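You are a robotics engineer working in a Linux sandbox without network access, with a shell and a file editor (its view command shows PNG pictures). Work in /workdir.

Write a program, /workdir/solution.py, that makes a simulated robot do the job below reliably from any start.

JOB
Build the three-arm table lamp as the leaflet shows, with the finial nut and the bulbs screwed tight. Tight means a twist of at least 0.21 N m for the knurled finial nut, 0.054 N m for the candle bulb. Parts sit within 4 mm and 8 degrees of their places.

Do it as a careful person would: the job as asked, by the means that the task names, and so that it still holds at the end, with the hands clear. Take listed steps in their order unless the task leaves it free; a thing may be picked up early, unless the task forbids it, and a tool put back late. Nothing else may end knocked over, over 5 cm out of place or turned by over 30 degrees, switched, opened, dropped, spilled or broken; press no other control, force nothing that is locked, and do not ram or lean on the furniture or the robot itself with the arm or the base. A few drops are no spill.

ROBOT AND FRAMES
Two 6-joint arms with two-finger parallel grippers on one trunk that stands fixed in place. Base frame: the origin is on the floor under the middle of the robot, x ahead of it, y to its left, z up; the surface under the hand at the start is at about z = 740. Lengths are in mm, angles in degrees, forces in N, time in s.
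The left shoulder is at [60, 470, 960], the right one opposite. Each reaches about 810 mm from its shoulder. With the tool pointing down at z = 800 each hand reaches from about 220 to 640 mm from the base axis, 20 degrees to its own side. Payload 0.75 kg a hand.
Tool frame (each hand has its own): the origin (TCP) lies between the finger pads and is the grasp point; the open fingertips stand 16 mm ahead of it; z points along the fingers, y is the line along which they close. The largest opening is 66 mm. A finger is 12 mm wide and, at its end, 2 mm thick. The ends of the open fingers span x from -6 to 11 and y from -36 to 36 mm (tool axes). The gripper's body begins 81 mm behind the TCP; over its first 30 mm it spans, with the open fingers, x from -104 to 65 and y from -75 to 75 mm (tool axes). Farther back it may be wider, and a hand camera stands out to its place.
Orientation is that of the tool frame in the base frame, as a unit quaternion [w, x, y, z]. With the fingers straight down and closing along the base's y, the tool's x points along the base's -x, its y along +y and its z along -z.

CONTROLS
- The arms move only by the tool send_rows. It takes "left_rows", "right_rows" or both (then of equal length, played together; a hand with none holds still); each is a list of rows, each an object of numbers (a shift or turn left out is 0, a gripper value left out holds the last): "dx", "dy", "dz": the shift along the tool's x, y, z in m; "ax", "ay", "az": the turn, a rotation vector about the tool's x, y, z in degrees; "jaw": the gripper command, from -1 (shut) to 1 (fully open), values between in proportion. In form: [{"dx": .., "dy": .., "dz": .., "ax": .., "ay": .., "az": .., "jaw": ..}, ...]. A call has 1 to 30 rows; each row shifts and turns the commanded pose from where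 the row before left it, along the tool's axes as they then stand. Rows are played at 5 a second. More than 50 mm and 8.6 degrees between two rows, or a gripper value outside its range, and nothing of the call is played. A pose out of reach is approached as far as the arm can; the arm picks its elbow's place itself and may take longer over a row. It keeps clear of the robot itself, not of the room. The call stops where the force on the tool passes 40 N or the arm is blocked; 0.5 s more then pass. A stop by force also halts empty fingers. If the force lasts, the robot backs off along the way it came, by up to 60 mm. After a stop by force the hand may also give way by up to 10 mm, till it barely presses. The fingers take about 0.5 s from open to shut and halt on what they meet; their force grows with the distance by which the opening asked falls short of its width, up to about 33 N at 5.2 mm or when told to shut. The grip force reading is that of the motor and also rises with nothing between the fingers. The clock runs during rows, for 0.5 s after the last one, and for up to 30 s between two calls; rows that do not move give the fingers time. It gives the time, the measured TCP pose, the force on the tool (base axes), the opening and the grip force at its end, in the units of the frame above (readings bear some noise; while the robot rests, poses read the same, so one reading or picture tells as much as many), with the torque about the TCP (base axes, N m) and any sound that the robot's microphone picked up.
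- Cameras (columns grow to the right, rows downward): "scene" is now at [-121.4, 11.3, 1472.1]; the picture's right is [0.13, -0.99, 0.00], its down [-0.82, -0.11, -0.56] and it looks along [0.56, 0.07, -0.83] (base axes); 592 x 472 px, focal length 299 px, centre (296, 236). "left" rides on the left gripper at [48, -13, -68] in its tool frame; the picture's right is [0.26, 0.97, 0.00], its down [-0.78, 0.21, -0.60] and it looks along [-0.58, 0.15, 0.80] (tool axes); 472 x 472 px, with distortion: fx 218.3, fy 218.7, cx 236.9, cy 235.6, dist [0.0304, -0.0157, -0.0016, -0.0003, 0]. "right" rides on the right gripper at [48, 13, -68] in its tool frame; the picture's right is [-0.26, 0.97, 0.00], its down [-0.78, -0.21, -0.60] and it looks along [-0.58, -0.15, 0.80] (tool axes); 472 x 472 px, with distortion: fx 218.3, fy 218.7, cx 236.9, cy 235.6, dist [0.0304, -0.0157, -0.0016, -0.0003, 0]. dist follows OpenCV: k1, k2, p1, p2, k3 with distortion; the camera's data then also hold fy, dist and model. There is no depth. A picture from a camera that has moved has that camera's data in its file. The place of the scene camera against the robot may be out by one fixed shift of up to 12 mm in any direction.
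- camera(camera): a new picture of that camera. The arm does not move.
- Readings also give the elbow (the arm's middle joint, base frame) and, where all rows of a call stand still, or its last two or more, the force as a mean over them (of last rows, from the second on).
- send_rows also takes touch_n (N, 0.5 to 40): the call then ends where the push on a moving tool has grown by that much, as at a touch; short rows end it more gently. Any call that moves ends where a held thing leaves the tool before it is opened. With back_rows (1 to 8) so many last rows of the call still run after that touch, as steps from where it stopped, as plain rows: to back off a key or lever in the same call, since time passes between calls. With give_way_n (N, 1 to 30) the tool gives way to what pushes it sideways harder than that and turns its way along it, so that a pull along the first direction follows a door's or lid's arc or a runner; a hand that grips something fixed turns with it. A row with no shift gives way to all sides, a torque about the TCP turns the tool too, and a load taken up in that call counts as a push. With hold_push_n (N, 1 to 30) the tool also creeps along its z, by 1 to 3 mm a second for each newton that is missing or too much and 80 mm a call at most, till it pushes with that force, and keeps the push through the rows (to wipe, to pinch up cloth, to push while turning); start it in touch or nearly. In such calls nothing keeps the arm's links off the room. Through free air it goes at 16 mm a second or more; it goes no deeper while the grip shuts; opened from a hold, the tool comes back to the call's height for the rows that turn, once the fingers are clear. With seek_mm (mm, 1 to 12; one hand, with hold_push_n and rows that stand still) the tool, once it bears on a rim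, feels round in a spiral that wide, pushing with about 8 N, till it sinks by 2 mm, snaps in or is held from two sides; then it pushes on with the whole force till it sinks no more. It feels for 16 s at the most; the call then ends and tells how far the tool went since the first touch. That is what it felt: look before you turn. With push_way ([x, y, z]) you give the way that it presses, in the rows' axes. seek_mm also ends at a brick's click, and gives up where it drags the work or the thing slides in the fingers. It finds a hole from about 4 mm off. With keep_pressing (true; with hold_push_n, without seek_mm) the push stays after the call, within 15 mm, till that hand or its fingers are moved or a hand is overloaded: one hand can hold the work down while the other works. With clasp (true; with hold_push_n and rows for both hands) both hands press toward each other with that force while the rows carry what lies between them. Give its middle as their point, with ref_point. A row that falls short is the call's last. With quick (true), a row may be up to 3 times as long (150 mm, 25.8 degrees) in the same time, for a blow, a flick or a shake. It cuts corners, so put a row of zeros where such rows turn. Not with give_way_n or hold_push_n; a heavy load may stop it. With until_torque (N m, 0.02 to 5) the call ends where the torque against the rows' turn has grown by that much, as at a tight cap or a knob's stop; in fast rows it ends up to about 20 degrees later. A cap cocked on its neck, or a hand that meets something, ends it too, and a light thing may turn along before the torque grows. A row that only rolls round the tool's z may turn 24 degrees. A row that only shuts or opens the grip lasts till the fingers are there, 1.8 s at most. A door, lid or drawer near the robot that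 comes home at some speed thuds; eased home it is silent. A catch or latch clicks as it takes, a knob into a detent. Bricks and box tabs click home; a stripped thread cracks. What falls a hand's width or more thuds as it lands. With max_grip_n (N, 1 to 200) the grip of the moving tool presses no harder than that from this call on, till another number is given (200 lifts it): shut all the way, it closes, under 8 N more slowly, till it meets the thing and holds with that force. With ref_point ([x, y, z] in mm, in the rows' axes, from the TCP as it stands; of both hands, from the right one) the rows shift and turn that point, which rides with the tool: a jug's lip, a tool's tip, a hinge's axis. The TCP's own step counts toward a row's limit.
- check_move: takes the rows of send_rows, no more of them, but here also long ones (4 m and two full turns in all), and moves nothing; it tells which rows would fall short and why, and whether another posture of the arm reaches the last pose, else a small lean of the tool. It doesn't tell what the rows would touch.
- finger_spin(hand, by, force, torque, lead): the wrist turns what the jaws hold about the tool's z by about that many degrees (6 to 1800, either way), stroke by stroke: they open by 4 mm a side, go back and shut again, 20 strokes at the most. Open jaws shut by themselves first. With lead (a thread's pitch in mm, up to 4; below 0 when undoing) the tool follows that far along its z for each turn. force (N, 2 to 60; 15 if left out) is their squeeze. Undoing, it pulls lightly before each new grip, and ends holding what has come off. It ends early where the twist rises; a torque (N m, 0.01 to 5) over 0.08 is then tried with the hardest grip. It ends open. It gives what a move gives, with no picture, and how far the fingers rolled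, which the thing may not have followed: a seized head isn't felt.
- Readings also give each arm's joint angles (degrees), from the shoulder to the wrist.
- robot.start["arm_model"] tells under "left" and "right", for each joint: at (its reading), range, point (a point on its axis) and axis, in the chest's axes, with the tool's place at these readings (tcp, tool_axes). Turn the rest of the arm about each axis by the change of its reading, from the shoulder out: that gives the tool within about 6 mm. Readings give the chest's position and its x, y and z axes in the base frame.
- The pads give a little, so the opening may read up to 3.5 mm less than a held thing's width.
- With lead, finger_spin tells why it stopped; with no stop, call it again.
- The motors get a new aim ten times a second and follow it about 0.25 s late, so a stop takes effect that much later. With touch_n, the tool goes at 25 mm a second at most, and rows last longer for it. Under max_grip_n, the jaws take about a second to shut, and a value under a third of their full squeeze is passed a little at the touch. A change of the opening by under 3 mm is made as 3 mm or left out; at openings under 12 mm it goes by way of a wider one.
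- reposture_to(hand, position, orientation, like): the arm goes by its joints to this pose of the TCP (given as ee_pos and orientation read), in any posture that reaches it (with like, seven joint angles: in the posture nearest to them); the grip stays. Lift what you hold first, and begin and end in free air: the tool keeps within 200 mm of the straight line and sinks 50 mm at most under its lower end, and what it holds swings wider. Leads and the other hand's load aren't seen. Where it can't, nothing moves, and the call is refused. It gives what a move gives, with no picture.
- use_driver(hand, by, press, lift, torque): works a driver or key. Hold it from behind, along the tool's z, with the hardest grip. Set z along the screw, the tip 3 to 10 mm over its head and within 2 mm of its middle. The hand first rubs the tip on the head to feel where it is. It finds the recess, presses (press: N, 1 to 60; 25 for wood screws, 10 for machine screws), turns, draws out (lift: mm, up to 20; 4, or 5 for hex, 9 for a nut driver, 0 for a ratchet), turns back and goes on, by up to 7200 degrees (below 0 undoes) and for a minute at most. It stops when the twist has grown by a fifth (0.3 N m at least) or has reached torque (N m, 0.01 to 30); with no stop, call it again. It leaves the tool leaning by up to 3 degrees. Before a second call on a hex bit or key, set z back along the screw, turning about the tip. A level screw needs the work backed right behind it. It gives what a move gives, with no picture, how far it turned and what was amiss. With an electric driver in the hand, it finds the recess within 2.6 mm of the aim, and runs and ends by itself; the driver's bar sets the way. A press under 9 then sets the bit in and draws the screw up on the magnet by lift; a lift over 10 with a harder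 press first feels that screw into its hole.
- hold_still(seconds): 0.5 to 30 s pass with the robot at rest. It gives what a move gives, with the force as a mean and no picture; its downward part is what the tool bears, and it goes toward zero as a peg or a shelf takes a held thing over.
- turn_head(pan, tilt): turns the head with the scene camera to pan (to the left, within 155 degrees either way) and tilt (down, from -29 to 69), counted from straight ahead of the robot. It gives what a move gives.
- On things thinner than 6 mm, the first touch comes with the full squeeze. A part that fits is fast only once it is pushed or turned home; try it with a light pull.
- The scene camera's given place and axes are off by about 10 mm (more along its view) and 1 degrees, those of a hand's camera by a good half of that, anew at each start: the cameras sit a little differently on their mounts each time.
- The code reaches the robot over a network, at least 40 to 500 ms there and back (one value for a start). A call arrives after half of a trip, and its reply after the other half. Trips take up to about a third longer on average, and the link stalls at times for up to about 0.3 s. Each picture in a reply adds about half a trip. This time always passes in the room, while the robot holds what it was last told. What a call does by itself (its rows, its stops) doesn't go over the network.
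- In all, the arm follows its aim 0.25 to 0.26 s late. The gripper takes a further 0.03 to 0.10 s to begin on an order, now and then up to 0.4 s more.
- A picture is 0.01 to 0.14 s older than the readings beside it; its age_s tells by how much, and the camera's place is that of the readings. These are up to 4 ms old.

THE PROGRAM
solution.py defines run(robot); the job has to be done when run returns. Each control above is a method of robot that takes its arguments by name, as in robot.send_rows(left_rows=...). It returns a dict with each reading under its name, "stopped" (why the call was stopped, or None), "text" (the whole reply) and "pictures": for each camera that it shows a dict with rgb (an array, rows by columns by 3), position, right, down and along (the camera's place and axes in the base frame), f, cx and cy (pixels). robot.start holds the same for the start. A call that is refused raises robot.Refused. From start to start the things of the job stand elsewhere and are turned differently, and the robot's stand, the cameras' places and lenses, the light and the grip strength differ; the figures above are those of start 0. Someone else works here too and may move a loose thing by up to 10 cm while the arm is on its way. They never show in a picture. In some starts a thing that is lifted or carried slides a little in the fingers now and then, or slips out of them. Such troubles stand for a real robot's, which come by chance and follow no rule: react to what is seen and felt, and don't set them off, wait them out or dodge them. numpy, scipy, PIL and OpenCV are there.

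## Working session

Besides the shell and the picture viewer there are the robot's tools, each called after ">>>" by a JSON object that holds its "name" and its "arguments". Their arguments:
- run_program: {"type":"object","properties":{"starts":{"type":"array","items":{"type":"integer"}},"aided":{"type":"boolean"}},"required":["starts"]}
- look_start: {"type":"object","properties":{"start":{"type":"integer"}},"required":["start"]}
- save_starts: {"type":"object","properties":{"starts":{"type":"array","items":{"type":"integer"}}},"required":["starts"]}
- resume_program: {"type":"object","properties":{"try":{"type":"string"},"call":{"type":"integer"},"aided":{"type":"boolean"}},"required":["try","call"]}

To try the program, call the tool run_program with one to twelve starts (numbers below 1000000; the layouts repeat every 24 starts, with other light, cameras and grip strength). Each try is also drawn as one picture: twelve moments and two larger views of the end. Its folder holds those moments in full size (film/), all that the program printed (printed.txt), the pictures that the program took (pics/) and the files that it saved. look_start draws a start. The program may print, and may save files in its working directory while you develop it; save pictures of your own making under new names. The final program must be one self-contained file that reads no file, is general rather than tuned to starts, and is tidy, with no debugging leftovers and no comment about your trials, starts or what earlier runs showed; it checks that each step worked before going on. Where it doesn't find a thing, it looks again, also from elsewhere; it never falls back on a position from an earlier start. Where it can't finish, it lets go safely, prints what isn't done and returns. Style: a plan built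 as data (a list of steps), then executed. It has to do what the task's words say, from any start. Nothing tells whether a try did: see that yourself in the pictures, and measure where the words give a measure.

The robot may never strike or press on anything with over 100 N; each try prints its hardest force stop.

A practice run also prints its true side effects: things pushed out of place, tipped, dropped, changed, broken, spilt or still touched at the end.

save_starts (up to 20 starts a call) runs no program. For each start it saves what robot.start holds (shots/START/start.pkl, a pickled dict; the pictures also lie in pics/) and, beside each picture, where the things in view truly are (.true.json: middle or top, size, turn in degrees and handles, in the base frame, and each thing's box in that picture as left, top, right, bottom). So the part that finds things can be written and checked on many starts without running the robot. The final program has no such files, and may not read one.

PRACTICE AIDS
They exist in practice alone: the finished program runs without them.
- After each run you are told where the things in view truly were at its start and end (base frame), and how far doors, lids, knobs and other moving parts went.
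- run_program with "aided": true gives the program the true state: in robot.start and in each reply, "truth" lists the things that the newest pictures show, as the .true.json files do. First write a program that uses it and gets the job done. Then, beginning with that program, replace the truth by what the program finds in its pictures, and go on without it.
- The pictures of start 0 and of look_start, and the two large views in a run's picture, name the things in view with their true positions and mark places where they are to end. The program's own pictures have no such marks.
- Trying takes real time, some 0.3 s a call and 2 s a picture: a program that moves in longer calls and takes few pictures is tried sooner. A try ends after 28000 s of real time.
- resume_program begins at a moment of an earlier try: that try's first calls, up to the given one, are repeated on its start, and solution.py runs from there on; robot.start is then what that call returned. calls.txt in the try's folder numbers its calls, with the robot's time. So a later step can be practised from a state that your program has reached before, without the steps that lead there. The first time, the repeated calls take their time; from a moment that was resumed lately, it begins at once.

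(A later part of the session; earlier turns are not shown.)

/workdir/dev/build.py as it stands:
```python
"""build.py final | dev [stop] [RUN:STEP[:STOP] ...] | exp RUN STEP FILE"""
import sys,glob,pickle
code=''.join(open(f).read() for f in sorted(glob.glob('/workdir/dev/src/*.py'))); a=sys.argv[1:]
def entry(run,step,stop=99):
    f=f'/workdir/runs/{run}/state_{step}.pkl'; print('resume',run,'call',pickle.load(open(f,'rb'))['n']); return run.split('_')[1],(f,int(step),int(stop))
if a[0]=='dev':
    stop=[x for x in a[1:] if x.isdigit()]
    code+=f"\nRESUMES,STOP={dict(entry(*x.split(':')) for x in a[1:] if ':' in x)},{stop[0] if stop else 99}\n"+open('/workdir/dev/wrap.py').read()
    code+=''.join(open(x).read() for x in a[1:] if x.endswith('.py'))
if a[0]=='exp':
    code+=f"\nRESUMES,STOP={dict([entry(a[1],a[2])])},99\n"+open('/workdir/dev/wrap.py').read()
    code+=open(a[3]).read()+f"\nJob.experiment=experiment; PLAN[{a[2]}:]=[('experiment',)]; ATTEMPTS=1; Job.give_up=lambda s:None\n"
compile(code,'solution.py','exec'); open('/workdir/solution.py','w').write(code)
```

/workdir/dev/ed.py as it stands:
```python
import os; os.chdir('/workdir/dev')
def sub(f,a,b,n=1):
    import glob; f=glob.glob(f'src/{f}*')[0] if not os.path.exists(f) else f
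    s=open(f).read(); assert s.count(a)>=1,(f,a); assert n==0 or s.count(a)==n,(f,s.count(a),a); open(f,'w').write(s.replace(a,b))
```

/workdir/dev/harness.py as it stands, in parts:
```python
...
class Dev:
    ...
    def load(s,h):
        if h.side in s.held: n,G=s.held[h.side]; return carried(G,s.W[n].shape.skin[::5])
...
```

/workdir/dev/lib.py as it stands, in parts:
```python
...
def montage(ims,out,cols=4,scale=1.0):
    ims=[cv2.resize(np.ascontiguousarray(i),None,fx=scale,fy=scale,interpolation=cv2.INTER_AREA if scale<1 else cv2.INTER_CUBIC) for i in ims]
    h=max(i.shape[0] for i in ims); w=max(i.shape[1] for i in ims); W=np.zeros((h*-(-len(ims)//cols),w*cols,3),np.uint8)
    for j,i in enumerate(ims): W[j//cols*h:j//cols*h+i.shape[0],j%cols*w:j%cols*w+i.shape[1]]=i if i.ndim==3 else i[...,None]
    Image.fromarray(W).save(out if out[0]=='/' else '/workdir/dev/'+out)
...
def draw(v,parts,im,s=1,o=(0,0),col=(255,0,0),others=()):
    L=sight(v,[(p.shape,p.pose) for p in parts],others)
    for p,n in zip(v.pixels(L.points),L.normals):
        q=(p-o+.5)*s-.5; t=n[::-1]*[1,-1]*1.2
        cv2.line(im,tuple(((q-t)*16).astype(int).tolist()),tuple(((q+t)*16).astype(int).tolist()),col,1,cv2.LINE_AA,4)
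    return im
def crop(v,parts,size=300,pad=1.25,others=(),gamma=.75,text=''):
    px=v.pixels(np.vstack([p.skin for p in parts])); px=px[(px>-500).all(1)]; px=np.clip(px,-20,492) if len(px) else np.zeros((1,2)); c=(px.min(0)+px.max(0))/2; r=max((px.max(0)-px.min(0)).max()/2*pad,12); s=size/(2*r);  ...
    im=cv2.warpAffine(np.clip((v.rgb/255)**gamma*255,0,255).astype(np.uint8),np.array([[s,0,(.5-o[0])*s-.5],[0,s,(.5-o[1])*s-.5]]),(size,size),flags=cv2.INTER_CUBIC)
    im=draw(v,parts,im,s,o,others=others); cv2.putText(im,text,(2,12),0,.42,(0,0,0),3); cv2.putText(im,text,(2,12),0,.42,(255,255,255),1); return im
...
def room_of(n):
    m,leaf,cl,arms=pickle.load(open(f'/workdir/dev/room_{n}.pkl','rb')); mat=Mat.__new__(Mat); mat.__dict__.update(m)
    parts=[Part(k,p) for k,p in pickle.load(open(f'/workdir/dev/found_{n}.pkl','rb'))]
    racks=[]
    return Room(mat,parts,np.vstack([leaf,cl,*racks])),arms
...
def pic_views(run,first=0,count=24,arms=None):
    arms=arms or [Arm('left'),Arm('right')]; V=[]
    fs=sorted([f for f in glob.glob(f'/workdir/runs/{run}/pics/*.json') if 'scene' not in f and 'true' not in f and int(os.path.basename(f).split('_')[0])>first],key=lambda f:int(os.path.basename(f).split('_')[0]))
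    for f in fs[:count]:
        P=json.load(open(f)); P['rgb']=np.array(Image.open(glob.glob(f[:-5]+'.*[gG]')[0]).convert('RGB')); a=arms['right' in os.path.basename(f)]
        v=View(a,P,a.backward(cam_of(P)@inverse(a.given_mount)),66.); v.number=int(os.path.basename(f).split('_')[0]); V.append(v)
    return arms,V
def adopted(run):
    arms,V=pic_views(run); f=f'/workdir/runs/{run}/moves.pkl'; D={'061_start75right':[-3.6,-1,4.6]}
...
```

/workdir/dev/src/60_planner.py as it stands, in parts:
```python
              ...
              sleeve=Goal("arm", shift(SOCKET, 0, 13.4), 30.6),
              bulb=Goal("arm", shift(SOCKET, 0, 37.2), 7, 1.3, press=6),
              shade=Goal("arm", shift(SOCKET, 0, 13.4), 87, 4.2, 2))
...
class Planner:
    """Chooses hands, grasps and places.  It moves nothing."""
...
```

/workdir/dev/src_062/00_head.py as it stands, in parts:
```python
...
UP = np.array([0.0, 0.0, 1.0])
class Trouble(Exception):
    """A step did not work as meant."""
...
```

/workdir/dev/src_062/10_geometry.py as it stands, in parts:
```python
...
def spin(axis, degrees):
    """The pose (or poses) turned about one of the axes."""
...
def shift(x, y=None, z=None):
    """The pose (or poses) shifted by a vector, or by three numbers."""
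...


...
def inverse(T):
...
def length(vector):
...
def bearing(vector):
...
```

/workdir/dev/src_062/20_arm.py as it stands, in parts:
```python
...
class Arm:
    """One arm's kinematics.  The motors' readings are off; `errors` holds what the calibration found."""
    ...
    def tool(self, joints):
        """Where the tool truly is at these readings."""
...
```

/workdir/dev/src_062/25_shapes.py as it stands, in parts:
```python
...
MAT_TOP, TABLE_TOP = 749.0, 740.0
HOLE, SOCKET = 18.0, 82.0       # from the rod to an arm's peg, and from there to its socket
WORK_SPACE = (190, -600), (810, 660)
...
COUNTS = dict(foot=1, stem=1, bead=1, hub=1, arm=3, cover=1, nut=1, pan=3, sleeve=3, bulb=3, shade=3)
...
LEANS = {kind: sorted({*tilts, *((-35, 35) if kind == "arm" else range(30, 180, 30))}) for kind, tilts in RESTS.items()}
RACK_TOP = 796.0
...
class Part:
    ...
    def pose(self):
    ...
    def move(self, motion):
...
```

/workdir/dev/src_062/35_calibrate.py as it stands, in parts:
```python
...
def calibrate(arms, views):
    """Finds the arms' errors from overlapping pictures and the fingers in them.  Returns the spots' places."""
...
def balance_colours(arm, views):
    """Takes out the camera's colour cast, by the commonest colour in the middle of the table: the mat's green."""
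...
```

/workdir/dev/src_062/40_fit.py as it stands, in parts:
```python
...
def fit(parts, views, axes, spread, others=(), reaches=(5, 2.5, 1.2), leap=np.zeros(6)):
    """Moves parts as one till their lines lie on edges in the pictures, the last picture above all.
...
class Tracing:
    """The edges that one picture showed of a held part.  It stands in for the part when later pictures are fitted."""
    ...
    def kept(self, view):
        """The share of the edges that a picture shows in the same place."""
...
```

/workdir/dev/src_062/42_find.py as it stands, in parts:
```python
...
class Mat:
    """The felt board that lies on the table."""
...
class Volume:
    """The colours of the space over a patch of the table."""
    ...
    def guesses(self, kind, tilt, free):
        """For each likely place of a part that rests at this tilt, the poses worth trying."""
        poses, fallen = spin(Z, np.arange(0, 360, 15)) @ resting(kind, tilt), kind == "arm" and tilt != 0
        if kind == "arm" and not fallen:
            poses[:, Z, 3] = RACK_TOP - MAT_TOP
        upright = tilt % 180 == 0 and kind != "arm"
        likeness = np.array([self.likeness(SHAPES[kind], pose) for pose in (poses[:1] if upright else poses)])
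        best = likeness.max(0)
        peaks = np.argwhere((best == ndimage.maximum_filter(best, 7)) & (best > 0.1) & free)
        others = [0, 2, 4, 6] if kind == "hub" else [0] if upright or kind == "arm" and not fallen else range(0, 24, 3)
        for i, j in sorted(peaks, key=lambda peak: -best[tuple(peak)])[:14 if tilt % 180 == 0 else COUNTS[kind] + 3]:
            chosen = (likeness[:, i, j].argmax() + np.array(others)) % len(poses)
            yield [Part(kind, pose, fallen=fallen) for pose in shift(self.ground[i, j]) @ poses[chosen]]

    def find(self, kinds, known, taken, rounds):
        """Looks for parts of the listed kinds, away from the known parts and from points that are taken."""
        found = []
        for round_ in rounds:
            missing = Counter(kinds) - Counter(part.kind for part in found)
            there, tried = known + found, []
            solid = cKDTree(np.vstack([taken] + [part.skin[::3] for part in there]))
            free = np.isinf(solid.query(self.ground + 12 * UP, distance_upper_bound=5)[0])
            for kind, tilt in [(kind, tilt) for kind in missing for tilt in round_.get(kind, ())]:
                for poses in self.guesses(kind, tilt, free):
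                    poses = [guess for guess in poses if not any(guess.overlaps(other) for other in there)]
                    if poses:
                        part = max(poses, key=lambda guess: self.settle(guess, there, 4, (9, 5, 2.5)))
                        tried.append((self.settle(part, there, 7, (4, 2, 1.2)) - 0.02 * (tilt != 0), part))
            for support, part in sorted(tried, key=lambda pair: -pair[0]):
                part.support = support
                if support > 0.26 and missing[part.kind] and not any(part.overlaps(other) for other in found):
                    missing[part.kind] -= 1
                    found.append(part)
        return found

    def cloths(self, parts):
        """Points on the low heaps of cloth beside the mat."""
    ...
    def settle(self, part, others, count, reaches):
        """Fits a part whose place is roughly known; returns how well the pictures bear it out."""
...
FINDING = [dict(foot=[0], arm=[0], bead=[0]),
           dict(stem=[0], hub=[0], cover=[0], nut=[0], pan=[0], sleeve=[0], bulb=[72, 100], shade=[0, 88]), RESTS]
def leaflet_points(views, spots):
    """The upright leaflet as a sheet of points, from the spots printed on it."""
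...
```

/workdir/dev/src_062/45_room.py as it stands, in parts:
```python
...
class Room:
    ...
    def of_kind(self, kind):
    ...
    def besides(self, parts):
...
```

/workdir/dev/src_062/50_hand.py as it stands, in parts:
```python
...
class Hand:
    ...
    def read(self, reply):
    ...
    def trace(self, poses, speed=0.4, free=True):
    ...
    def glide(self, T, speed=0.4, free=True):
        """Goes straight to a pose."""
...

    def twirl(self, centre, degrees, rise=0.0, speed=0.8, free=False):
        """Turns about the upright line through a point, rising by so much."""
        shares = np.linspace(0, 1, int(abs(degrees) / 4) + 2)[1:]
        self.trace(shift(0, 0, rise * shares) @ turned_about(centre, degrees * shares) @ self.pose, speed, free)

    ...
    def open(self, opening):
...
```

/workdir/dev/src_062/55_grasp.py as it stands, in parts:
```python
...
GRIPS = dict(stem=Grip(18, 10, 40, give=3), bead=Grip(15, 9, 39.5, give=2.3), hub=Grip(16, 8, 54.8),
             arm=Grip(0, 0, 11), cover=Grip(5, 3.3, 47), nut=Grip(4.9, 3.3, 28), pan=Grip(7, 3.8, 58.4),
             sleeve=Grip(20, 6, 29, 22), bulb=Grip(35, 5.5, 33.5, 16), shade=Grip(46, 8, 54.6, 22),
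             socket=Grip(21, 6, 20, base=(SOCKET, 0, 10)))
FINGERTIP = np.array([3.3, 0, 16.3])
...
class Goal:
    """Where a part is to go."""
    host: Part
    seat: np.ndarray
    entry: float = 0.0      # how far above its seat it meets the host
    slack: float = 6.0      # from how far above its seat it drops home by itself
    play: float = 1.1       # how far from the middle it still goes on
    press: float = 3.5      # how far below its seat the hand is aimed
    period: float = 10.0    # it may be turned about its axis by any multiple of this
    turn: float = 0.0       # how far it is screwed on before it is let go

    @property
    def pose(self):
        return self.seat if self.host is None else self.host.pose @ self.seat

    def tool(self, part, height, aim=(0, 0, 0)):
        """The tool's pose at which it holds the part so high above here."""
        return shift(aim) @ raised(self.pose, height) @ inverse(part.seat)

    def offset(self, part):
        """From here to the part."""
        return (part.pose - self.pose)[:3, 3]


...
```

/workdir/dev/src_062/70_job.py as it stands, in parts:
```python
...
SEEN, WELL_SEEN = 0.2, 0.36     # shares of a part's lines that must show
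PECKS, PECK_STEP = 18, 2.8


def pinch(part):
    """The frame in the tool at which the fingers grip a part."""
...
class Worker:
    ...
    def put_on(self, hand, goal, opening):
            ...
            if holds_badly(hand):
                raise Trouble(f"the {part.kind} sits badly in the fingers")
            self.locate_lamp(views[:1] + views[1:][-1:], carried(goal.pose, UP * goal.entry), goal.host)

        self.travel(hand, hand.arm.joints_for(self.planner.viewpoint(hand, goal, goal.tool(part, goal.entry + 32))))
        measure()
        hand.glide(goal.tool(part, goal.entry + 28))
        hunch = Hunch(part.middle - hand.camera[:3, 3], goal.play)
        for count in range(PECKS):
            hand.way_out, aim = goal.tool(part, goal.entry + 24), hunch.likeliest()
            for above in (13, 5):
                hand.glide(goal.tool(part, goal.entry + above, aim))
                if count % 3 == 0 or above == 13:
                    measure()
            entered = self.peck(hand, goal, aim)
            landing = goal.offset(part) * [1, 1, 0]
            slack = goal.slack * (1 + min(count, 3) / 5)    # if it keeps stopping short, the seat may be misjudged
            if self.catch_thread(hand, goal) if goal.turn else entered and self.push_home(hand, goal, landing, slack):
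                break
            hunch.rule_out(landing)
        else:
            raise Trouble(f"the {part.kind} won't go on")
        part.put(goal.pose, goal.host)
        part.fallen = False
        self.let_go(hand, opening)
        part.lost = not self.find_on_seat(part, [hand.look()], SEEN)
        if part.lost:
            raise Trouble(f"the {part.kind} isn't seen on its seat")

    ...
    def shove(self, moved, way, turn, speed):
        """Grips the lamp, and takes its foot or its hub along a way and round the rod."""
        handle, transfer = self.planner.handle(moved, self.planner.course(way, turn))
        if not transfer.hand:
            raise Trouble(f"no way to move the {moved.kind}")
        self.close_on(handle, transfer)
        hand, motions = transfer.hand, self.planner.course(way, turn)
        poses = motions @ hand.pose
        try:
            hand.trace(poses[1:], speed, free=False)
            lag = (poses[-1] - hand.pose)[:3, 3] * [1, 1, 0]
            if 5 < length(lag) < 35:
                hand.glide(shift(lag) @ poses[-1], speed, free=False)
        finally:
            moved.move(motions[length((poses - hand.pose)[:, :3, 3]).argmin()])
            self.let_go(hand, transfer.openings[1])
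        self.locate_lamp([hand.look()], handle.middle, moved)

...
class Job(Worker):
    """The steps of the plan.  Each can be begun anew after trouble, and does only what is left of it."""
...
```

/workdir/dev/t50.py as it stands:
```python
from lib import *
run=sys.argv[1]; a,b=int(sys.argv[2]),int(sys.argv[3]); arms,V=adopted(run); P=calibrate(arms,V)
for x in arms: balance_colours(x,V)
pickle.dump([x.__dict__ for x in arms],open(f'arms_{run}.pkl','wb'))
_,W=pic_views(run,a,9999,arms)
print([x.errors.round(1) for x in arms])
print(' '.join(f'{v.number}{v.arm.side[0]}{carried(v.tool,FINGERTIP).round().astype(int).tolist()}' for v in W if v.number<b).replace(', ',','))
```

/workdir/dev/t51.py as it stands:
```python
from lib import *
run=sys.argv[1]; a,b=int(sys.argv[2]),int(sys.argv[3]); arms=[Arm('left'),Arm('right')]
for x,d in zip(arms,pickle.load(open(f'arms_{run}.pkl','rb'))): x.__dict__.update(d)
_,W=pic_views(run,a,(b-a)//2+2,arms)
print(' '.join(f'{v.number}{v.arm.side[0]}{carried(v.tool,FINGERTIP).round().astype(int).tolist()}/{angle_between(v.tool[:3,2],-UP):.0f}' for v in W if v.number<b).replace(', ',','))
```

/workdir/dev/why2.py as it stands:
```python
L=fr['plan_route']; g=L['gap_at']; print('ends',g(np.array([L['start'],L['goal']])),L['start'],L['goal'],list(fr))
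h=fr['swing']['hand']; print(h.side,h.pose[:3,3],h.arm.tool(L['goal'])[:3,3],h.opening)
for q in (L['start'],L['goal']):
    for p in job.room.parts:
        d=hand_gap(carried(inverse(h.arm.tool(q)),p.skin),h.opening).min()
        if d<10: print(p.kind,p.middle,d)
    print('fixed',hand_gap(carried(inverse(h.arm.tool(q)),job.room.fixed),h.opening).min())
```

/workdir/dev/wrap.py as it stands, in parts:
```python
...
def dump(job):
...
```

View /workdir/dev/a.png

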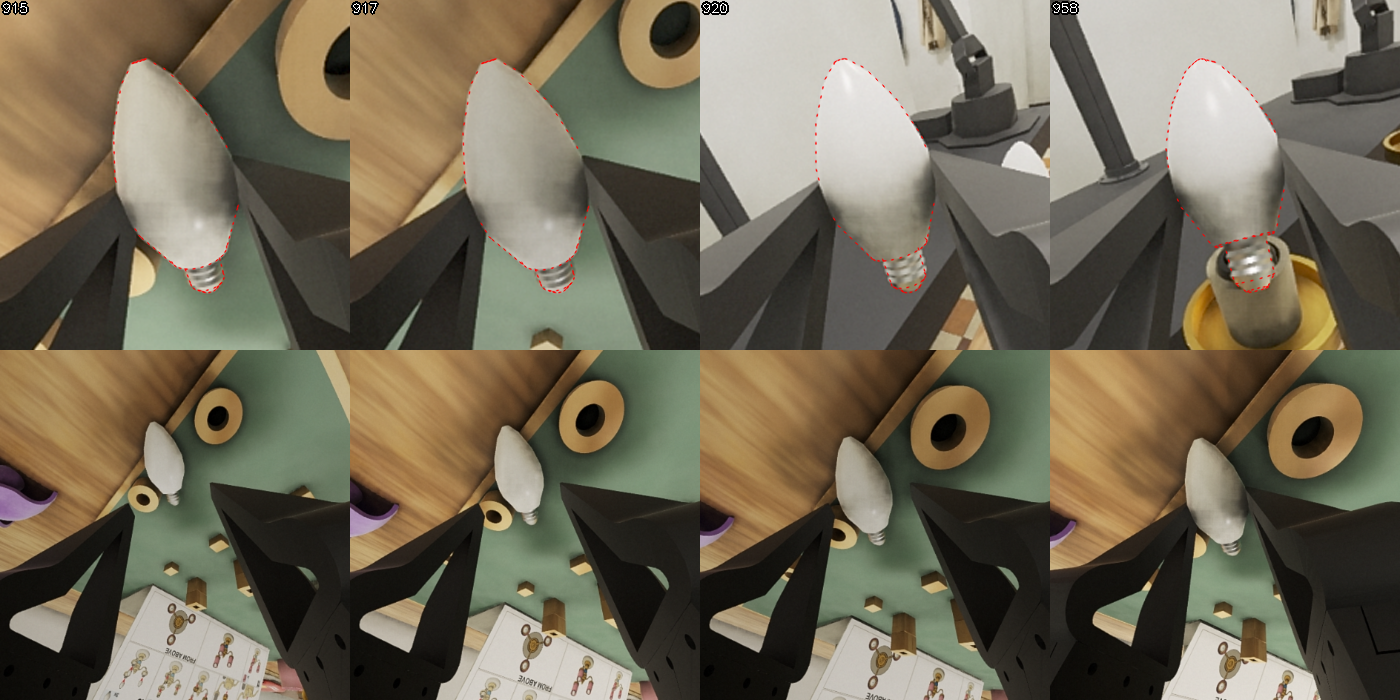

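```bash
cd /workdir/dev; cat > t53.py <<'EOF'
from lib import *
run='062_start84'; arms=[Arm('left'),Arm('right')]
for x,d in zip(arms,pickle.load(open(f'arms_{run}.pkl','rb'))): x.__dict__.update(d)
_,W=pic_views(run,906,20,arms); W={v.number:v for v in W}; ims=[]; g=GRIPS['bulb']
for v in W.values(): v.opening=33
grasp=shift(0,0,35)@spin(Y,-99)@spin(X,180)@shift(UP*g.depth-FINGERTIP)
v=W[915]; b=Part('bulb',v.tool@inverse(grasp)); b.move(fit([b],[v],v.tool@pinch(b),[1,.5,1,1,2,1]).motion); seat=inverse(v.tool)@b.pose; print(seat[:3,3],seat[:3,2])
tr=Tracing(b,v,[]); print('tracing',tr.support,len(tr.lines[0]))
S=range(-24,43,6); print('    ',' '.join(f'{s:4d}' for s in S))
for n in (917,920,923,925,932,941,949,951,958):
    v=W[n]; b.seat=v.tool@seat; ax=v.tool@pinch(b)
    F=[fit([b],[v],ax,[1.5,.4,1.5,.7,.3,.7],[],(5,2.5,1.2),np.array([0,0,0,0,s,0.])) for s in S]
    print(n,' '.join(f'{f.support:.2f}' for f in F),'kept',round(tr.kept(v),2), 'best',max(F,key=lambda f:f.support).step.round(1))
    ims.append(crop(v,[b],300,1.3,text=str(n)))
montage(ims,'a.png',5)
EOF
export OPENBLAS_NUM_THREADS=1; python3 t53.py; cd ../runs; grep -h -i "peck" 060_start65/log.txt | head -4; python3 - <<'EOF'
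import glob,re,collections
C=collections.defaultdict(list)
for f in sorted(glob.glob('05[367]_start*/log.txt')+glob.glob('060_start*/log.txt')):
    for s in re.split(r'STEP ',open(f).read())[1:]:
        h=s.split('\n')[0].split()
        if h[1]=='mount': C[h[2]].append(len(re.findall(r'peck',s,re.I)))
for k,v in C.items(): print(k,sorted(collections.Counter(v).items()))
EOF
```

```text
[-31.52   0.07   5.55] [ 0.99 -0.01  0.15]
tracing 0.9784739891714804 139
      -24  -18  -12   -6    0    6   12   18   24   30   36   42
917 0.24 0.30 0.41 0.53 0.69 0.56 0.40 0.34 0.28 0.24 0.21 0.19 kept 0.9 best [ 0.  -0.   0.   0.  -0.  -0.1]
920 0.18 0.18 0.29 0.31 0.32 0.29 0.26 0.23 0.17 0.18 0.17 0.12 kept 0.36 best [-0.8  0.1  0.7  0.  -0.  -0.3]
923 0.17 0.18 0.19 0.23 0.25 0.25 0.23 0.23 0.11 0.14 0.13 0.08 kept 0.3 best [-0.7  0.1  0.8  0.   0.  -0.3]
925 0.17 0.17 0.23 0.25 0.25 0.27 0.24 0.21 0.11 0.13 0.14 0.07 kept 0.33 best [-0.8  0.2  0.9 -0.   6.   0.1]
932 0.17 0.18 0.22 0.25 0.31 0.24 0.22 0.17 0.12 0.09 0.07 0.08 kept 0.34 best [-1.   0.2  1.   0.   0.  -0. ]
941 0.19 0.21 0.23 0.24 0.26 0.24 0.17 0.11 0.10 0.08 0.07 0.07 kept 0.34 best [-1.6  0.2  1.3 -0.  -0.   0.2]
949 0.22 0.24 0.22 0.13 0.16 0.16 0.17 0.14 0.10 0.09 0.06 0.10 kept 0.29 best [ -1.4  -0.    0.1  -0.  -18.    0. ]
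951 0.21 0.25 0.29 0.13 0.15 0.15 0.14 0.13 0.09 0.09 0.06 0.07 kept 0.28 best [ -2.2   0.3  -0.    0.  -12.   -0.1]
958 0.22 0.21 0.22 0.13 0.14 0.14 0.15 0.14 0.12 0.08 0.06 0.07 kept 0.25 best [ -2.1   0.4   0.2   0.  -12.   -0.1]
  70    163   PECK stem [0.0 0.0] [ 0.1  0.6 -5.1] True
 103    215   PECK bead [0.0 0.0] [ 0.6  0.1 -4.8] True
 232    469   PECK hub [0.0 0.0] [-0.4  0.1 -7.8] True
 263    524   PECK arm [0.0 0.0] [ 0.5 -0.5 -1.1] False
stem [(0, 1), (1, 32), (2, 11), (3, 1), (4, 1)]
bead [(1, 19), (2, 11), (3, 2), (4, 4), (5, 2), (6, 1), (7, 2), (8, 1), (12, 1), (17, 1), (23, 1)]
hub [(1, 33), (2, 8), (3, 3), (4, 1)]
arm [(0, 1), (1, 118), (2, 11), (3, 1), (21, 1)]
cover [(1, 36), (2, 2), (3, 2), (4, 1), (6, 1), (21, 1)]
nut [(1, 41), (2, 1), (3, 1)]
pan [(0, 1), (1, 101), (2, 16), (3, 3), (4, 1), (7, 1), (10, 1)]
sleeve [(1, 111), (2, 8), (3, 4)]
bulb [(1, 118), (4, 1), (8, 1)]
shade [(1, 96), (2, 10), (3, 1), (8, 1), (19, 1)]
```

View /workdir/dev/a.png

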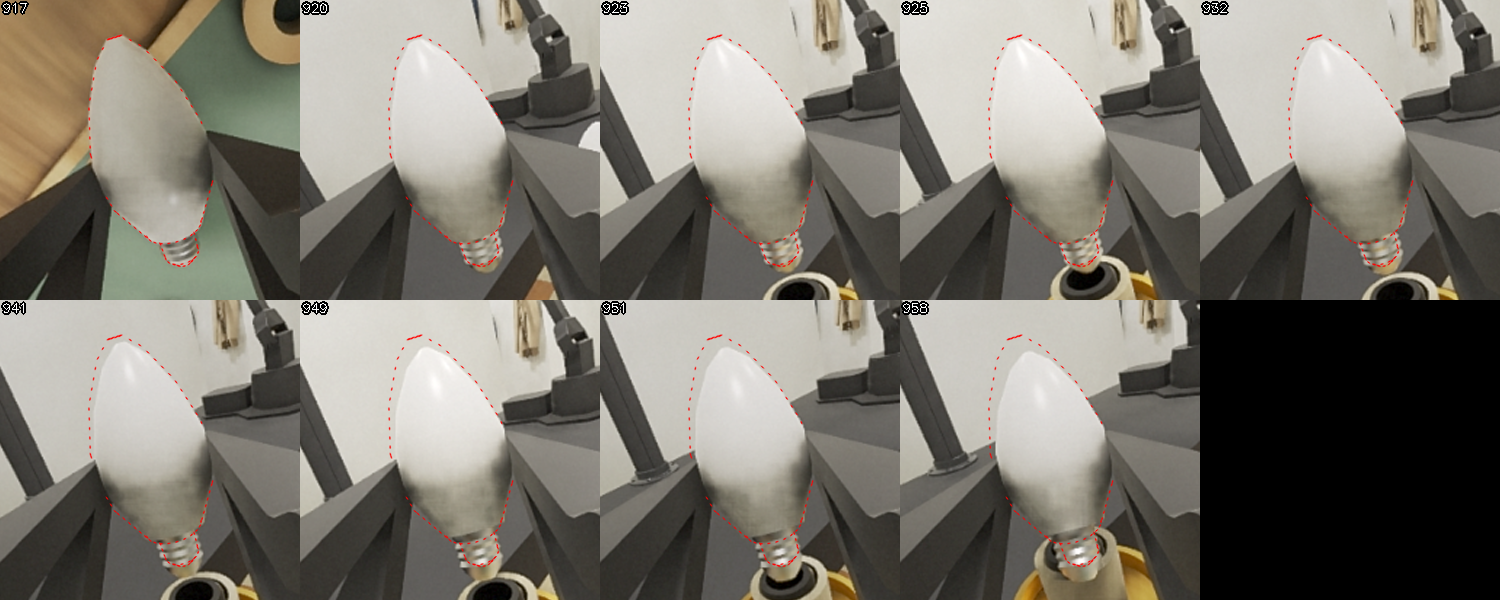

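```bash
cd /workdir/dev; cat > e4.py <<'EOF'
exec(open('ed.py').read())
sub('55', '''    turn: float = 0.0       # how far it is screwed on before it is let go
''', '''    turn: float = 0.0       # how far it is screwed on before it is let go
    tries: int = 18         # how often it is felt for with the same grip
''')
sub('60', '''bulb=Goal("arm", shift(SOCKET, 0, 37.2), 7, 1.3, press=6),''', '''bulb=Goal("arm", shift(SOCKET, 0, 37.2), 7, 1.3, press=6, tries=1),    # if it misses, it has swivelled''')
sub('70', "PECKS, PECK_STEP = 18, 2.8\n", "PECK_STEP = 2.8\nLONGEST_LEAD = 50.0             # how far a pulling hand may be aimed ahead of where it is\n")
sub('70', "for count in range(PECKS):", "for count in range(goal.tries):")
sub('70', '''        else:
            raise Trouble(f"the {part.kind} won't go on")
''', '''        else:
            hand.puzzled = part.kind != "arm"
            raise Trouble(f"the {part.kind} won't go on")
''')
sub('70', '''        poses = motions @ hand.pose
        try:
            hand.trace(poses[1:], speed, free=False)
            lag = (poses[-1] - hand.pose)[:3, 3] * [1, 1, 0]
            if 5 < length(lag) < 35:
                hand.glide(shift(lag) @ poses[-1], speed, free=False)
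''', '''        poses = motions @ hand.pose
        try:
            hand.trace(poses[1:], speed, free=False)
            hand.haul(poses[-1], speed)
''')
sub('70', "LONGEST_LEAD = 50.0             # how far a pulling hand may be aimed ahead of where it is\n", "")
sub('50', '''    def twirl(self,''', '''    def haul(self, T, speed):
        """Aims ever farther beyond a pose, within bounds, till what the hand drags has let it come there."""
        aim = T
        for _ in range(5):
            lag = (T - self.pose)[:3, 3] * [1, 1, 0]
            if length(lag) < 5 or length((aim - self.pose)[:3, 3]) > 50:
                return
            aim = shift(lag * min(1, 15 / length(lag))) @ aim
            self.glide(aim, speed, free=False)

    def twirl(self,''')
EOF
python3 e4.py; awk 'length>120 {print FILENAME": "FNR": "length": "$0}' src/*.py; export OPENBLAS_NUM_THREADS=1; python3 t50.py 062_start81 300 760 | cut -c1-6000
```

```text
[array([ 0.6, -0.1, -0.1, -1.6,  0.7,  2. ,  1.7, -7.2,  6.1, -0.1,  0.5, -0.3, -0.1, -0.2,  0.4, -0. , -0.1]), array([-0.2, -0.2, -0.4,  0.4,  1.9,  1.3, -4.6,  3.6, -0.4, -0.1, -0. ,  0.1,  0.1,  0.2, -0.5, -0.1,  0.1])]
301r[408,-156,986] 303r[512,-126,1005] 305r[499,-120,999] 307r[424,-116,996] 310r[471,-68,866] 312r[471,-70,828] 314r[472,-68,807] 317r[471,-67,797] 319r[470,-67,841] 321r[303,-17,930] 324r[325,27,912] 326r[325,27,903] 333r[326,28,880] 337r[328,27,929] 340r[465,-147,865] 342r[459,-144,829] 344r[455,-141,808] 351r[405,-134,947] 353r[486,-189,923] 355r[410,-234,922] 357r[332,-188,923] 359r[279,-146,893] 363l[454,450,969] 365l[514,382,1001] 367l[412,349,989] 369l[507,265,1003] 371l[373,476,1003] 373l[445,173,1003] 375l[263,278,1008] 377l[406,176,994] 379l[407,157,982] 382l[512,123,1002] 384l[497,117,994] 386l[424,114,995]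 389r[450,-451,965] 391r[510,-387,996] 393r[407,-353,986] 395r[504,-266,1002] 397r[374,-474,1008] 399r[445,-170,1010] 402r[261,-280,1007] 404r[401,-177,991] 406r[410,-158,984] 408r[512,-126,1004] 410r[498,-120,999] 412r[425,-116,996] 416l[322,22,949] 418l[328,26,908] 420l[327,27,890] 427l[336,27,935] 430r[283,-72,864] 432r[280,-71,829] 434r[280,-69,808] 437r[281,-68,796] 440r[279,-69,842] 442r[346,23,932] 445r[305,45,916] 447r[302,44,903] 451r[304,44,912] 458r[303,46,879] 462r[301,46,932] 464r[296,-107,863] 466r[305,-109,827] 469r[309,-105,808] 475r[347,-90,942] 477r[271,-84,924] 479r[271,-175,922] 481r[345,-218,921] 483r[425,-173,925] 487l[452,447,967] 489l[514,384,1001] 491l[411,350,990] 493l[508,263,1003] 495l[372,476,1005] 497l[446,171,1008] 499l[264,278,1006] 501l[404,177,993] 503l[409,157,981] 505l[511,123,1000] 507l[497,116,995] 509l[424,115,994] 513r[447,-451,962] 515r[511,-387,1000] 517r[406,-352,985] 519r[506,-267,1003] 521r[373,-472,1006] 523r[446,-171,1010] 525r[262,-281,1004] 527r[400,-178,992] 529r[409,-157,985] 531r[513,-127,1007] 533r[498,-118,998] 535r[425,-116,996] 538r[283,-145,859] 540r[290,-141,828] 542r[296,-139,807] 548r[334,-155,944] 550r[265,-189,922] 552r[263,-101,924] 555r[430,-143,924] 557r[449,-212,894] 561l[454,451,972] 563l[513,384,999] 565l[412,351,990] 567l[508,264,1001] 569l[371,475,1004] 571l[445,173,1006] 573l[264,275,1007] 575l[405,177,995] 577l[409,156,981] 579l[510,124,999] 581l[498,117,995] 583l[423,114,995] 586r[449,-452,962] 588r[510,-388,996] 591r[408,-351,986] 593r[505,-267,1003] 595r[373,-472,1008] 597r[446,-171,1008] 599r[260,-282,1005] 601r[402,-176,989] 603r[409,-158,987] 605r[513,-127,1006] 607r[498,-116,997] 609r[424,-117,996] 614l[298,44,948] 616l[302,43,912] 618l[304,47,889] 626l[334,28,927] 629r[313,-150,859] 631r[305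,-142,826] 633r[299,-141,806] 639r[348,-149,946] 641r[297,-70,923] 643r[251,-147,922] 646r[295,-223,922] 648r[382,-222,924] 651l[451,448,968] 653l[515,385,1000] 655l[411,349,989] 657l[507,265,1000] 659l[376,476,1005] 661l[447,173,1006] 663l[265,278,1009] 665l[403,174,994] 667l[408,157,980] 670l[513,125,1002] 672l[498,116,995] 674l[423,115,994] 677r[449,-453,964] 679r[510,-388,995] 681r[408,-352,985] 683r[503,-267,1004] 685r[377,-473,1009] 687r[445,-173,1007] 689r[260,-280,1007] 691r[402,-177,989] 693r[410,-157,985] 695r[512,-126,1008] 697r[500,-119,995] 699r[421,-117,997] 702r[340,-116,858] 704r[331,-101,827] 706r[325,-96,809] 713l[318,69,1055] 715l[207,112,1024] 717l[324,180,1024] 719l[424,218,981] 721l[441,113,1026] 724r[348,-129,946] 726r[274,-169,922] 728r[276,-79,923] 730r[351,-211,926] 732r[418,-236,892] 736r[374,-105,858] 738r[378,-87,829] 740r[376,-74,813] 743r[377,-69,805] 745r[375,-71,846] 748r[284,4,937] 751r[305,48,919] 753r[306,47,912] 758r[304,47,883]
```

```bash
cd /workdir/dev; export OPENBLAS_NUM_THREADS=1; python3 t51.py 062_start81 150 302 | cut -c1-2200; cat > t54.py <<'EOF'
from lib import *
run='062_start81'; arms,V=adopted(run); P=calibrate(arms,V)
for a in arms: balance_colours(a,V)
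mat,leaf=Mat(V),leaflet_points(V,P); vol=Volume(V,mat,*WORK_SPACE); print([a.balance for a in arms])
parts=vol.find(list(Counter(COUNTS).elements()),[],leaf,FINDING)
print('; '.join(f'{p.kind} {p.pose[:3,3].round()} {bearing(p.pose[:3,0]):.0f} {p.support:.2f}' for p in parts if p.kind=='arm'))
for poses in vol.guesses('arm',0,True):
    g=poses[0]; p0=g.pose.copy(); s1=vol.settle(g,[],4,(9,5,2.5)); s2=vol.settle(g,[],7,(4,2,1.2)); print(p0[:3,3].round(),bearing(p0[:3,0]).round(),'->',g.pose[:3,3].round(),bearing(g.pose[:3,0]).round(),round(s1,2),round(s2,2))
ims=[]
for v in (V[5],V[11],V[13]):
    im=np.clip((v.rgb/255)**.8*255,0,255).astype(np.uint8); draw(v,[p for p in parts if p.kind=='arm'],im); ims.append(im)
_,W=pic_views(run,338,3,arms); montage(ims+[v.rgb for v in W],'a.png',3)
pickle.dump((mat.__dict__,leaf,vol.cloths(parts),[a.__dict__ for a in arms]),open('room_81.pkl','wb')); pickle.dump([(p.kind,p.pose) for p in parts],open('found_81.pkl','wb'))
EOF
python3 t54.py
```

```text
151l[412,101,828]/0 156l[411,101,880]/1 160l[276,104,815]/0 162l[277,104,783]/0 164l[277,103,762]/0 167l[276,102,752]/0 169l[275,101,795]/0 172l[276,171,783]/0 175l[277,167,752]/1 179l[277,165,801]/1 182l[379,77,844]/45 184l[399,92,818]/45 186l[411,101,803]/45 195l[303,28,839]/46 199l[320,249,820]/0 201l[322,251,789]/0 203l[322,250,770]/0 206l[321,251,757]/0 208l[320,253,801]/0 210l[302,3,946]/1 214l[322,49,930]/1 216l[323,46,923]/1 222l[323,47,894]/1 224l[324,46,861]/1 229l[325,46,915]/1 232r[371,-62,866]/2 234r[374,-69,828]/1 237r[377,-67,809]/2 240r[376,-68,798]/2 244r[375,-72,940]/15 246r[300,-69,923]/1 248r[298,-157,924]/1 251r[377,-202,923]/0 253r[453,-153,925]/1 257l[451,450,964]/34 259l[514,384,1000]/35 261l[413,348,991]/33 263l[507,264,1001]/24 265l[374,476,1005]/38 268l[446,173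,1004]/17 270l[263,278,1006]/23 272l[405,175,994]/12 274l[408,157,981]/38 276l[510,123,1001]/55 278l[499,117,996]/40 280l[422,115,996]/37 284r[447,-454,964]/33 286r[509,-387,997]/34 288r[408,-351,987]/31 290r[504,-265,1000]/27 292r[374,-474,1009]/40 294r[447,-172,1007]/19 297r[259,-281,1006]/22 299r[403,-177,990]/10 301r[408,-156,986]/41
[array([0.9 , 0.95, 0.99], dtype=float32), array([0.92, 0.91, 0.92], dtype=float32)]
arm [281. -66. 796.] -90 0.42; arm [376. -66. 798.] -90 0.42; arm [471. -66. 798.] -90 0.40
[280. -69. 796.] -90.0 -> [281. -66. 796.] -90.0 0.42 0.42
[298. 335. 796.] -75.0 -> [296. 338. 795.] -73.0 0.05 0.05
[470. -69. 796.] -90.0 -> [471. -66. 798.] -90.0 0.41 0.4
[375. -69. 796.] -90.0 -> [376. -66. 798.] -90.0 0.4 0.42
[299. 335. 796.] 0.0 -> [303. 335. 797.] -1.0 0.06 0.06
[342. 190. 796.] 105.0 -> [323. 190. 795.] 88.0 0.05 0.05
[276. 350. 793.] 180.0 -> [273. 356. 794.] -175.0 0.04 0.04
[379. 340. 796.] 0.0 -> [375. 337. 796.] 4.0 0.08 0.06
[377. -90. 796.] 105.0 -> [374. -90. 795.] 98.0 0.09 0.11
[458.  62. 796.] 135.0 -> [453.  58. 795.] 127.0 0.07 0.07
[ 323. -220.  796.] 120.0 -> [ 313. -223.  794.] 113.0 0.2 0.23
[ 361. -150.  796.] 180.0 -> [ 362. -147.  796.] -180.0 0.23 0.24
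[497. 250. 796.] 105.0 -> [496. 253. 799.] 102.0 0.11 0.07
[ 540. -188.  796.] 150.0 -> [ 540. -192.  795.] 147.0 0.22 0.22
```

View /workdir/dev/a.png

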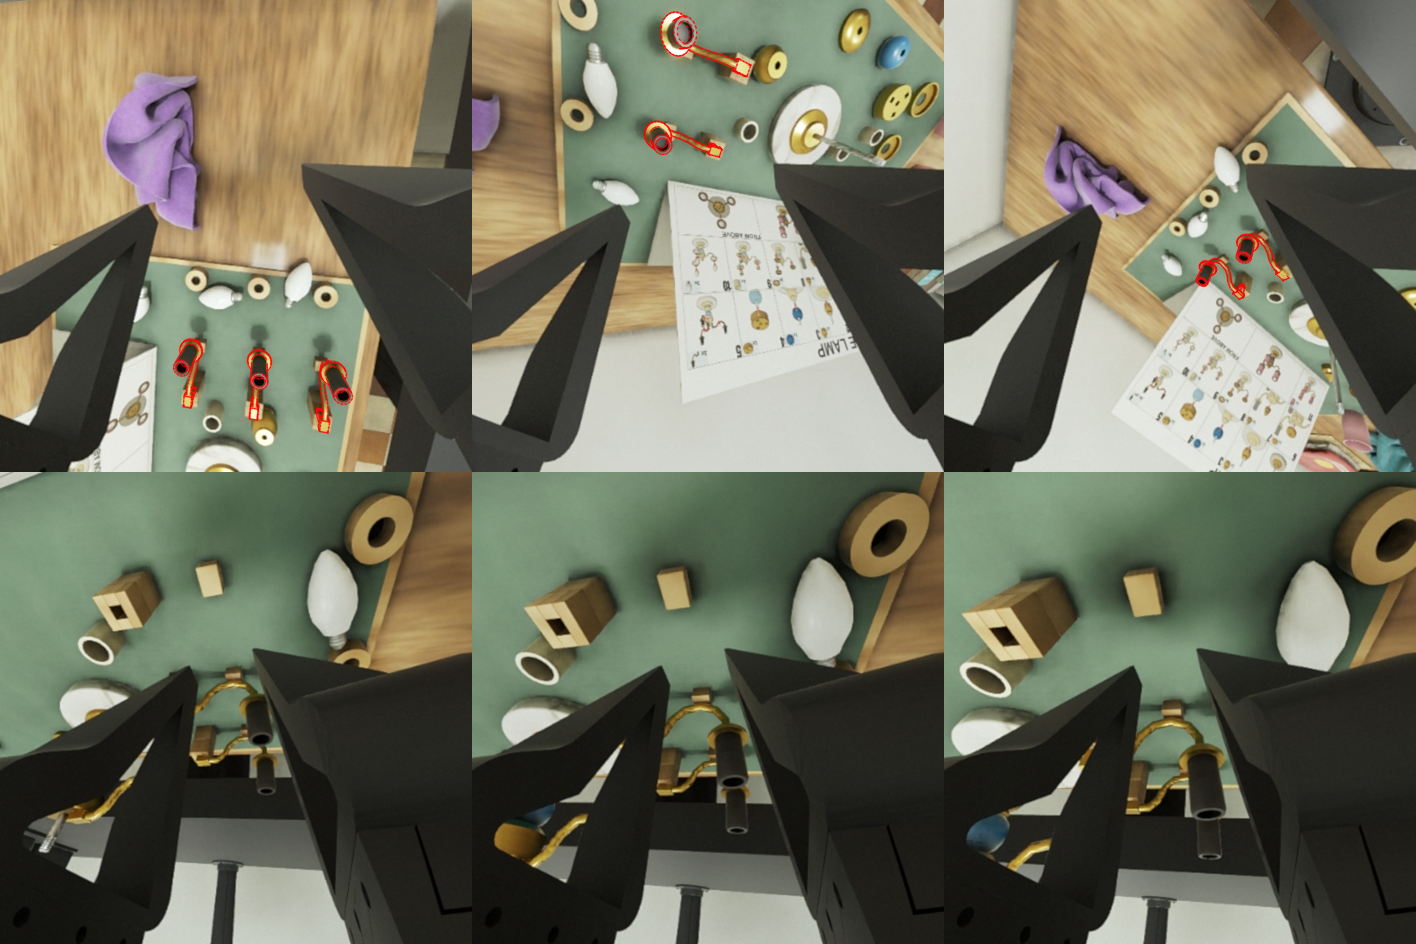

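```bash
cd /workdir/dev; cat > e5.py <<'EOF'
exec(open('ed.py').read())
sub('42', '''        if kind == "arm" and not fallen:
            poses[:, Z, 3] = RACK_TOP - MAT_TOP
''', '''        if kind == "arm" and not fallen:        # it hangs in a rack, so the ground under it is taken
            poses[:, Z, 3], free = RACK_TOP - MAT_TOP, True
''')
sub('42', "if support > 0.26 and missing", "if support > 0.28 and missing")
EOF
cat > t55.py <<'EOF'
from lib import *
run='062_start81'; room,A=room_of(81); arms=[Arm('left'),Arm('right')]
for a,d in zip(arms,A): a.__dict__.update(d)
class R: start={f'{s}_{k}':v for s in('left','right') for k,v in dict(orientation=[0,0,1,0],ee_pos=[300,0,1000],gripper_width=66,torque=[0,0,0],wrist_force=[0,0,0]).items()}
job=Job(R); job.room=room; job.planner=Planner(room,job.hands); job.foot=job.planner.foot
room.parts=[p for p in room.parts if p.kind not in('stem','bead','hub','cover')]; job.foot.seat=shift(322,49,750)
c=min(room.of_kind('arm'),key=lambda p:abs(p.pose[0,3]-376)); c.lost=True; near=np.array([376,-110,750.])
for first,count,box,enough in ((243,5,(near-150,near+150),WELL_SEEN),(243,29,WORK_SPACE,SEEN+.05)):
    _,W=pic_views(run,first,count,arms); vol=Volume(W,room.mat,*box)
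    print([(p.pose[:3,3].round(),round(bearing(p.pose[:3,0])),round(p.support,2),p.fallen) for p in vol.find(['arm'],room.besides([c]),room.fixed,[LEANS])])
EOF
export OPENBLAS_NUM_THREADS=1; python3 t55.py; python3 e5.py; python3 t55.py
```

```text
[(array([ 451., -116.,  798.]), -157, np.float64(0.29), False)]
[]
[(array([376., -67., 803.]), -90, np.float64(0.37), False)]
[(array([376., -67., 803.]), -90, np.float64(0.37), False)]
```

```bash
cd /workdir/dev; export OPENBLAS_NUM_THREADS=1; (timeout 300 python3 dry.py b.png 81 > dry2.txt 2>&1 &); timeout 300 python3 dry.py a.png 89 | cut -c1-400; sleep 8; cut -c1-400 dry2.txt; diff -r src_062 src; python3 build.py final; cp -r src src_063; cp ../solution.py solution_063.py
```

```text
89 [532.  40.] -> [386. -32.] cpu 32 sim 1964 pics 282 stem:l45/35 bead:l22/3 cover>:l0/8 shove-foot0 sleeve>:r22/3 nut>:l52/19 hub:l15/2 arm:r1/7 arm:r21/11 shove-hub90 arm:r36/17 shove-hub30 cover:l15/5 nut:r0/4 stroke:r0/280 pan:l37/25 pan:l7/2 pan:l0/1 sleeve:r0/0 sleeve:l7/1 sleeve:l37/5 bulb:r10/4 stroke:l0/280 bulb:r32/5 stroke:r0/280 bulb:r32/6 stroke:r0/280 shade:l52/10 shade:l22/3 shade:
81 [411. 100.] -> [320.  46.] cpu 26 sim 1889 pics 270 stem:l45/35 bead:l0/0 cover>:l0/4 shove-foot0 hub:l0/0 arm:r2/4 shove-hub30 arm:r6/7 shove-hub-120 arm:r6/5 shove-hub-30 cover:l8/5 nut:l0/0 stroke:l0/280 pan:l15/2 pan:l0/0 pan:l0/0 sleeve:l15/2 sleeve:l0/0 sleeve:r15/3 bulb:r14/5 stroke:l0/280 bulb:r27/8 stroke:l0/240 bulb:r20/6 stroke:r0/280 shade:l8/2 shade:l0/0 shade:l1/0
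diff -r src_062/42_find.py src/42_find.py
78,79c78,79
<         if kind == "arm" and not fallen:
<             poses[:, Z, 3] = RACK_TOP - MAT_TOP
---
>         if kind == "arm" and not fallen:        # it hangs in a rack, so the ground under it is taken
>             poses[:, Z, 3], free = RACK_TOP - MAT_TOP, True
105c105
<                 if support > 0.26 and missing[part.kind] and not any(part.overlaps(other) for other in found):
---
>                 if support > 0.28 and missing[part.kind] and not any(part.overlaps(other) for other in found):
diff -r src_062/50_hand.py src/50_hand.py
144a145,154
>     def haul(self, T, speed):
>         """Aims ever farther beyond a pose, within bounds, till what the hand drags has let it come there."""
>         aim = T
>         for _ in range(5):
>             lag = (T - self.pose)[:3, 3] * [1, 1, 0]
>             if length(lag) < 5 or length((aim - self.pose)[:3, 3]) > 50:
>                 return
>             aim = shift(lag * min(1, 15 / length(lag))) @ aim
>             self.glide(aim, speed, free=False)
> 
diff -r src_062/55_grasp.py src/55_grasp.py
58a59
>     tries: int = 18         # how often it is felt for with the same grip
diff -r src_062/60_planner.py src/60_planner.py
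14c14
<               bulb=Goal("arm", shift(SOCKET, 0, 37.2), 7, 1.3, press=6),
---
>               bulb=Goal("arm", shift(SOCKET, 0, 37.2), 7, 1.3, press=6, tries=1),    # if it misses, it has swivelled
diff -r src_062/70_job.py src/70_job.py
18c18
< PECKS, PECK_STEP = 18, 2.8
---
> PECK_STEP = 2.8
298c298
<         for count in range(PECKS):
---
>         for count in range(goal.tries):
310a311
>             hand.puzzled = part.kind != "arm"
378,380c379
<             lag = (poses[-1] - hand.pose)[:3, 3] * [1, 1, 0]
<             if 5 < length(lag) < 35:
<                 hand.glide(shift(lag) @ poses[-1], speed, free=False)
---
>             hand.haul(poses[-1], speed)
```

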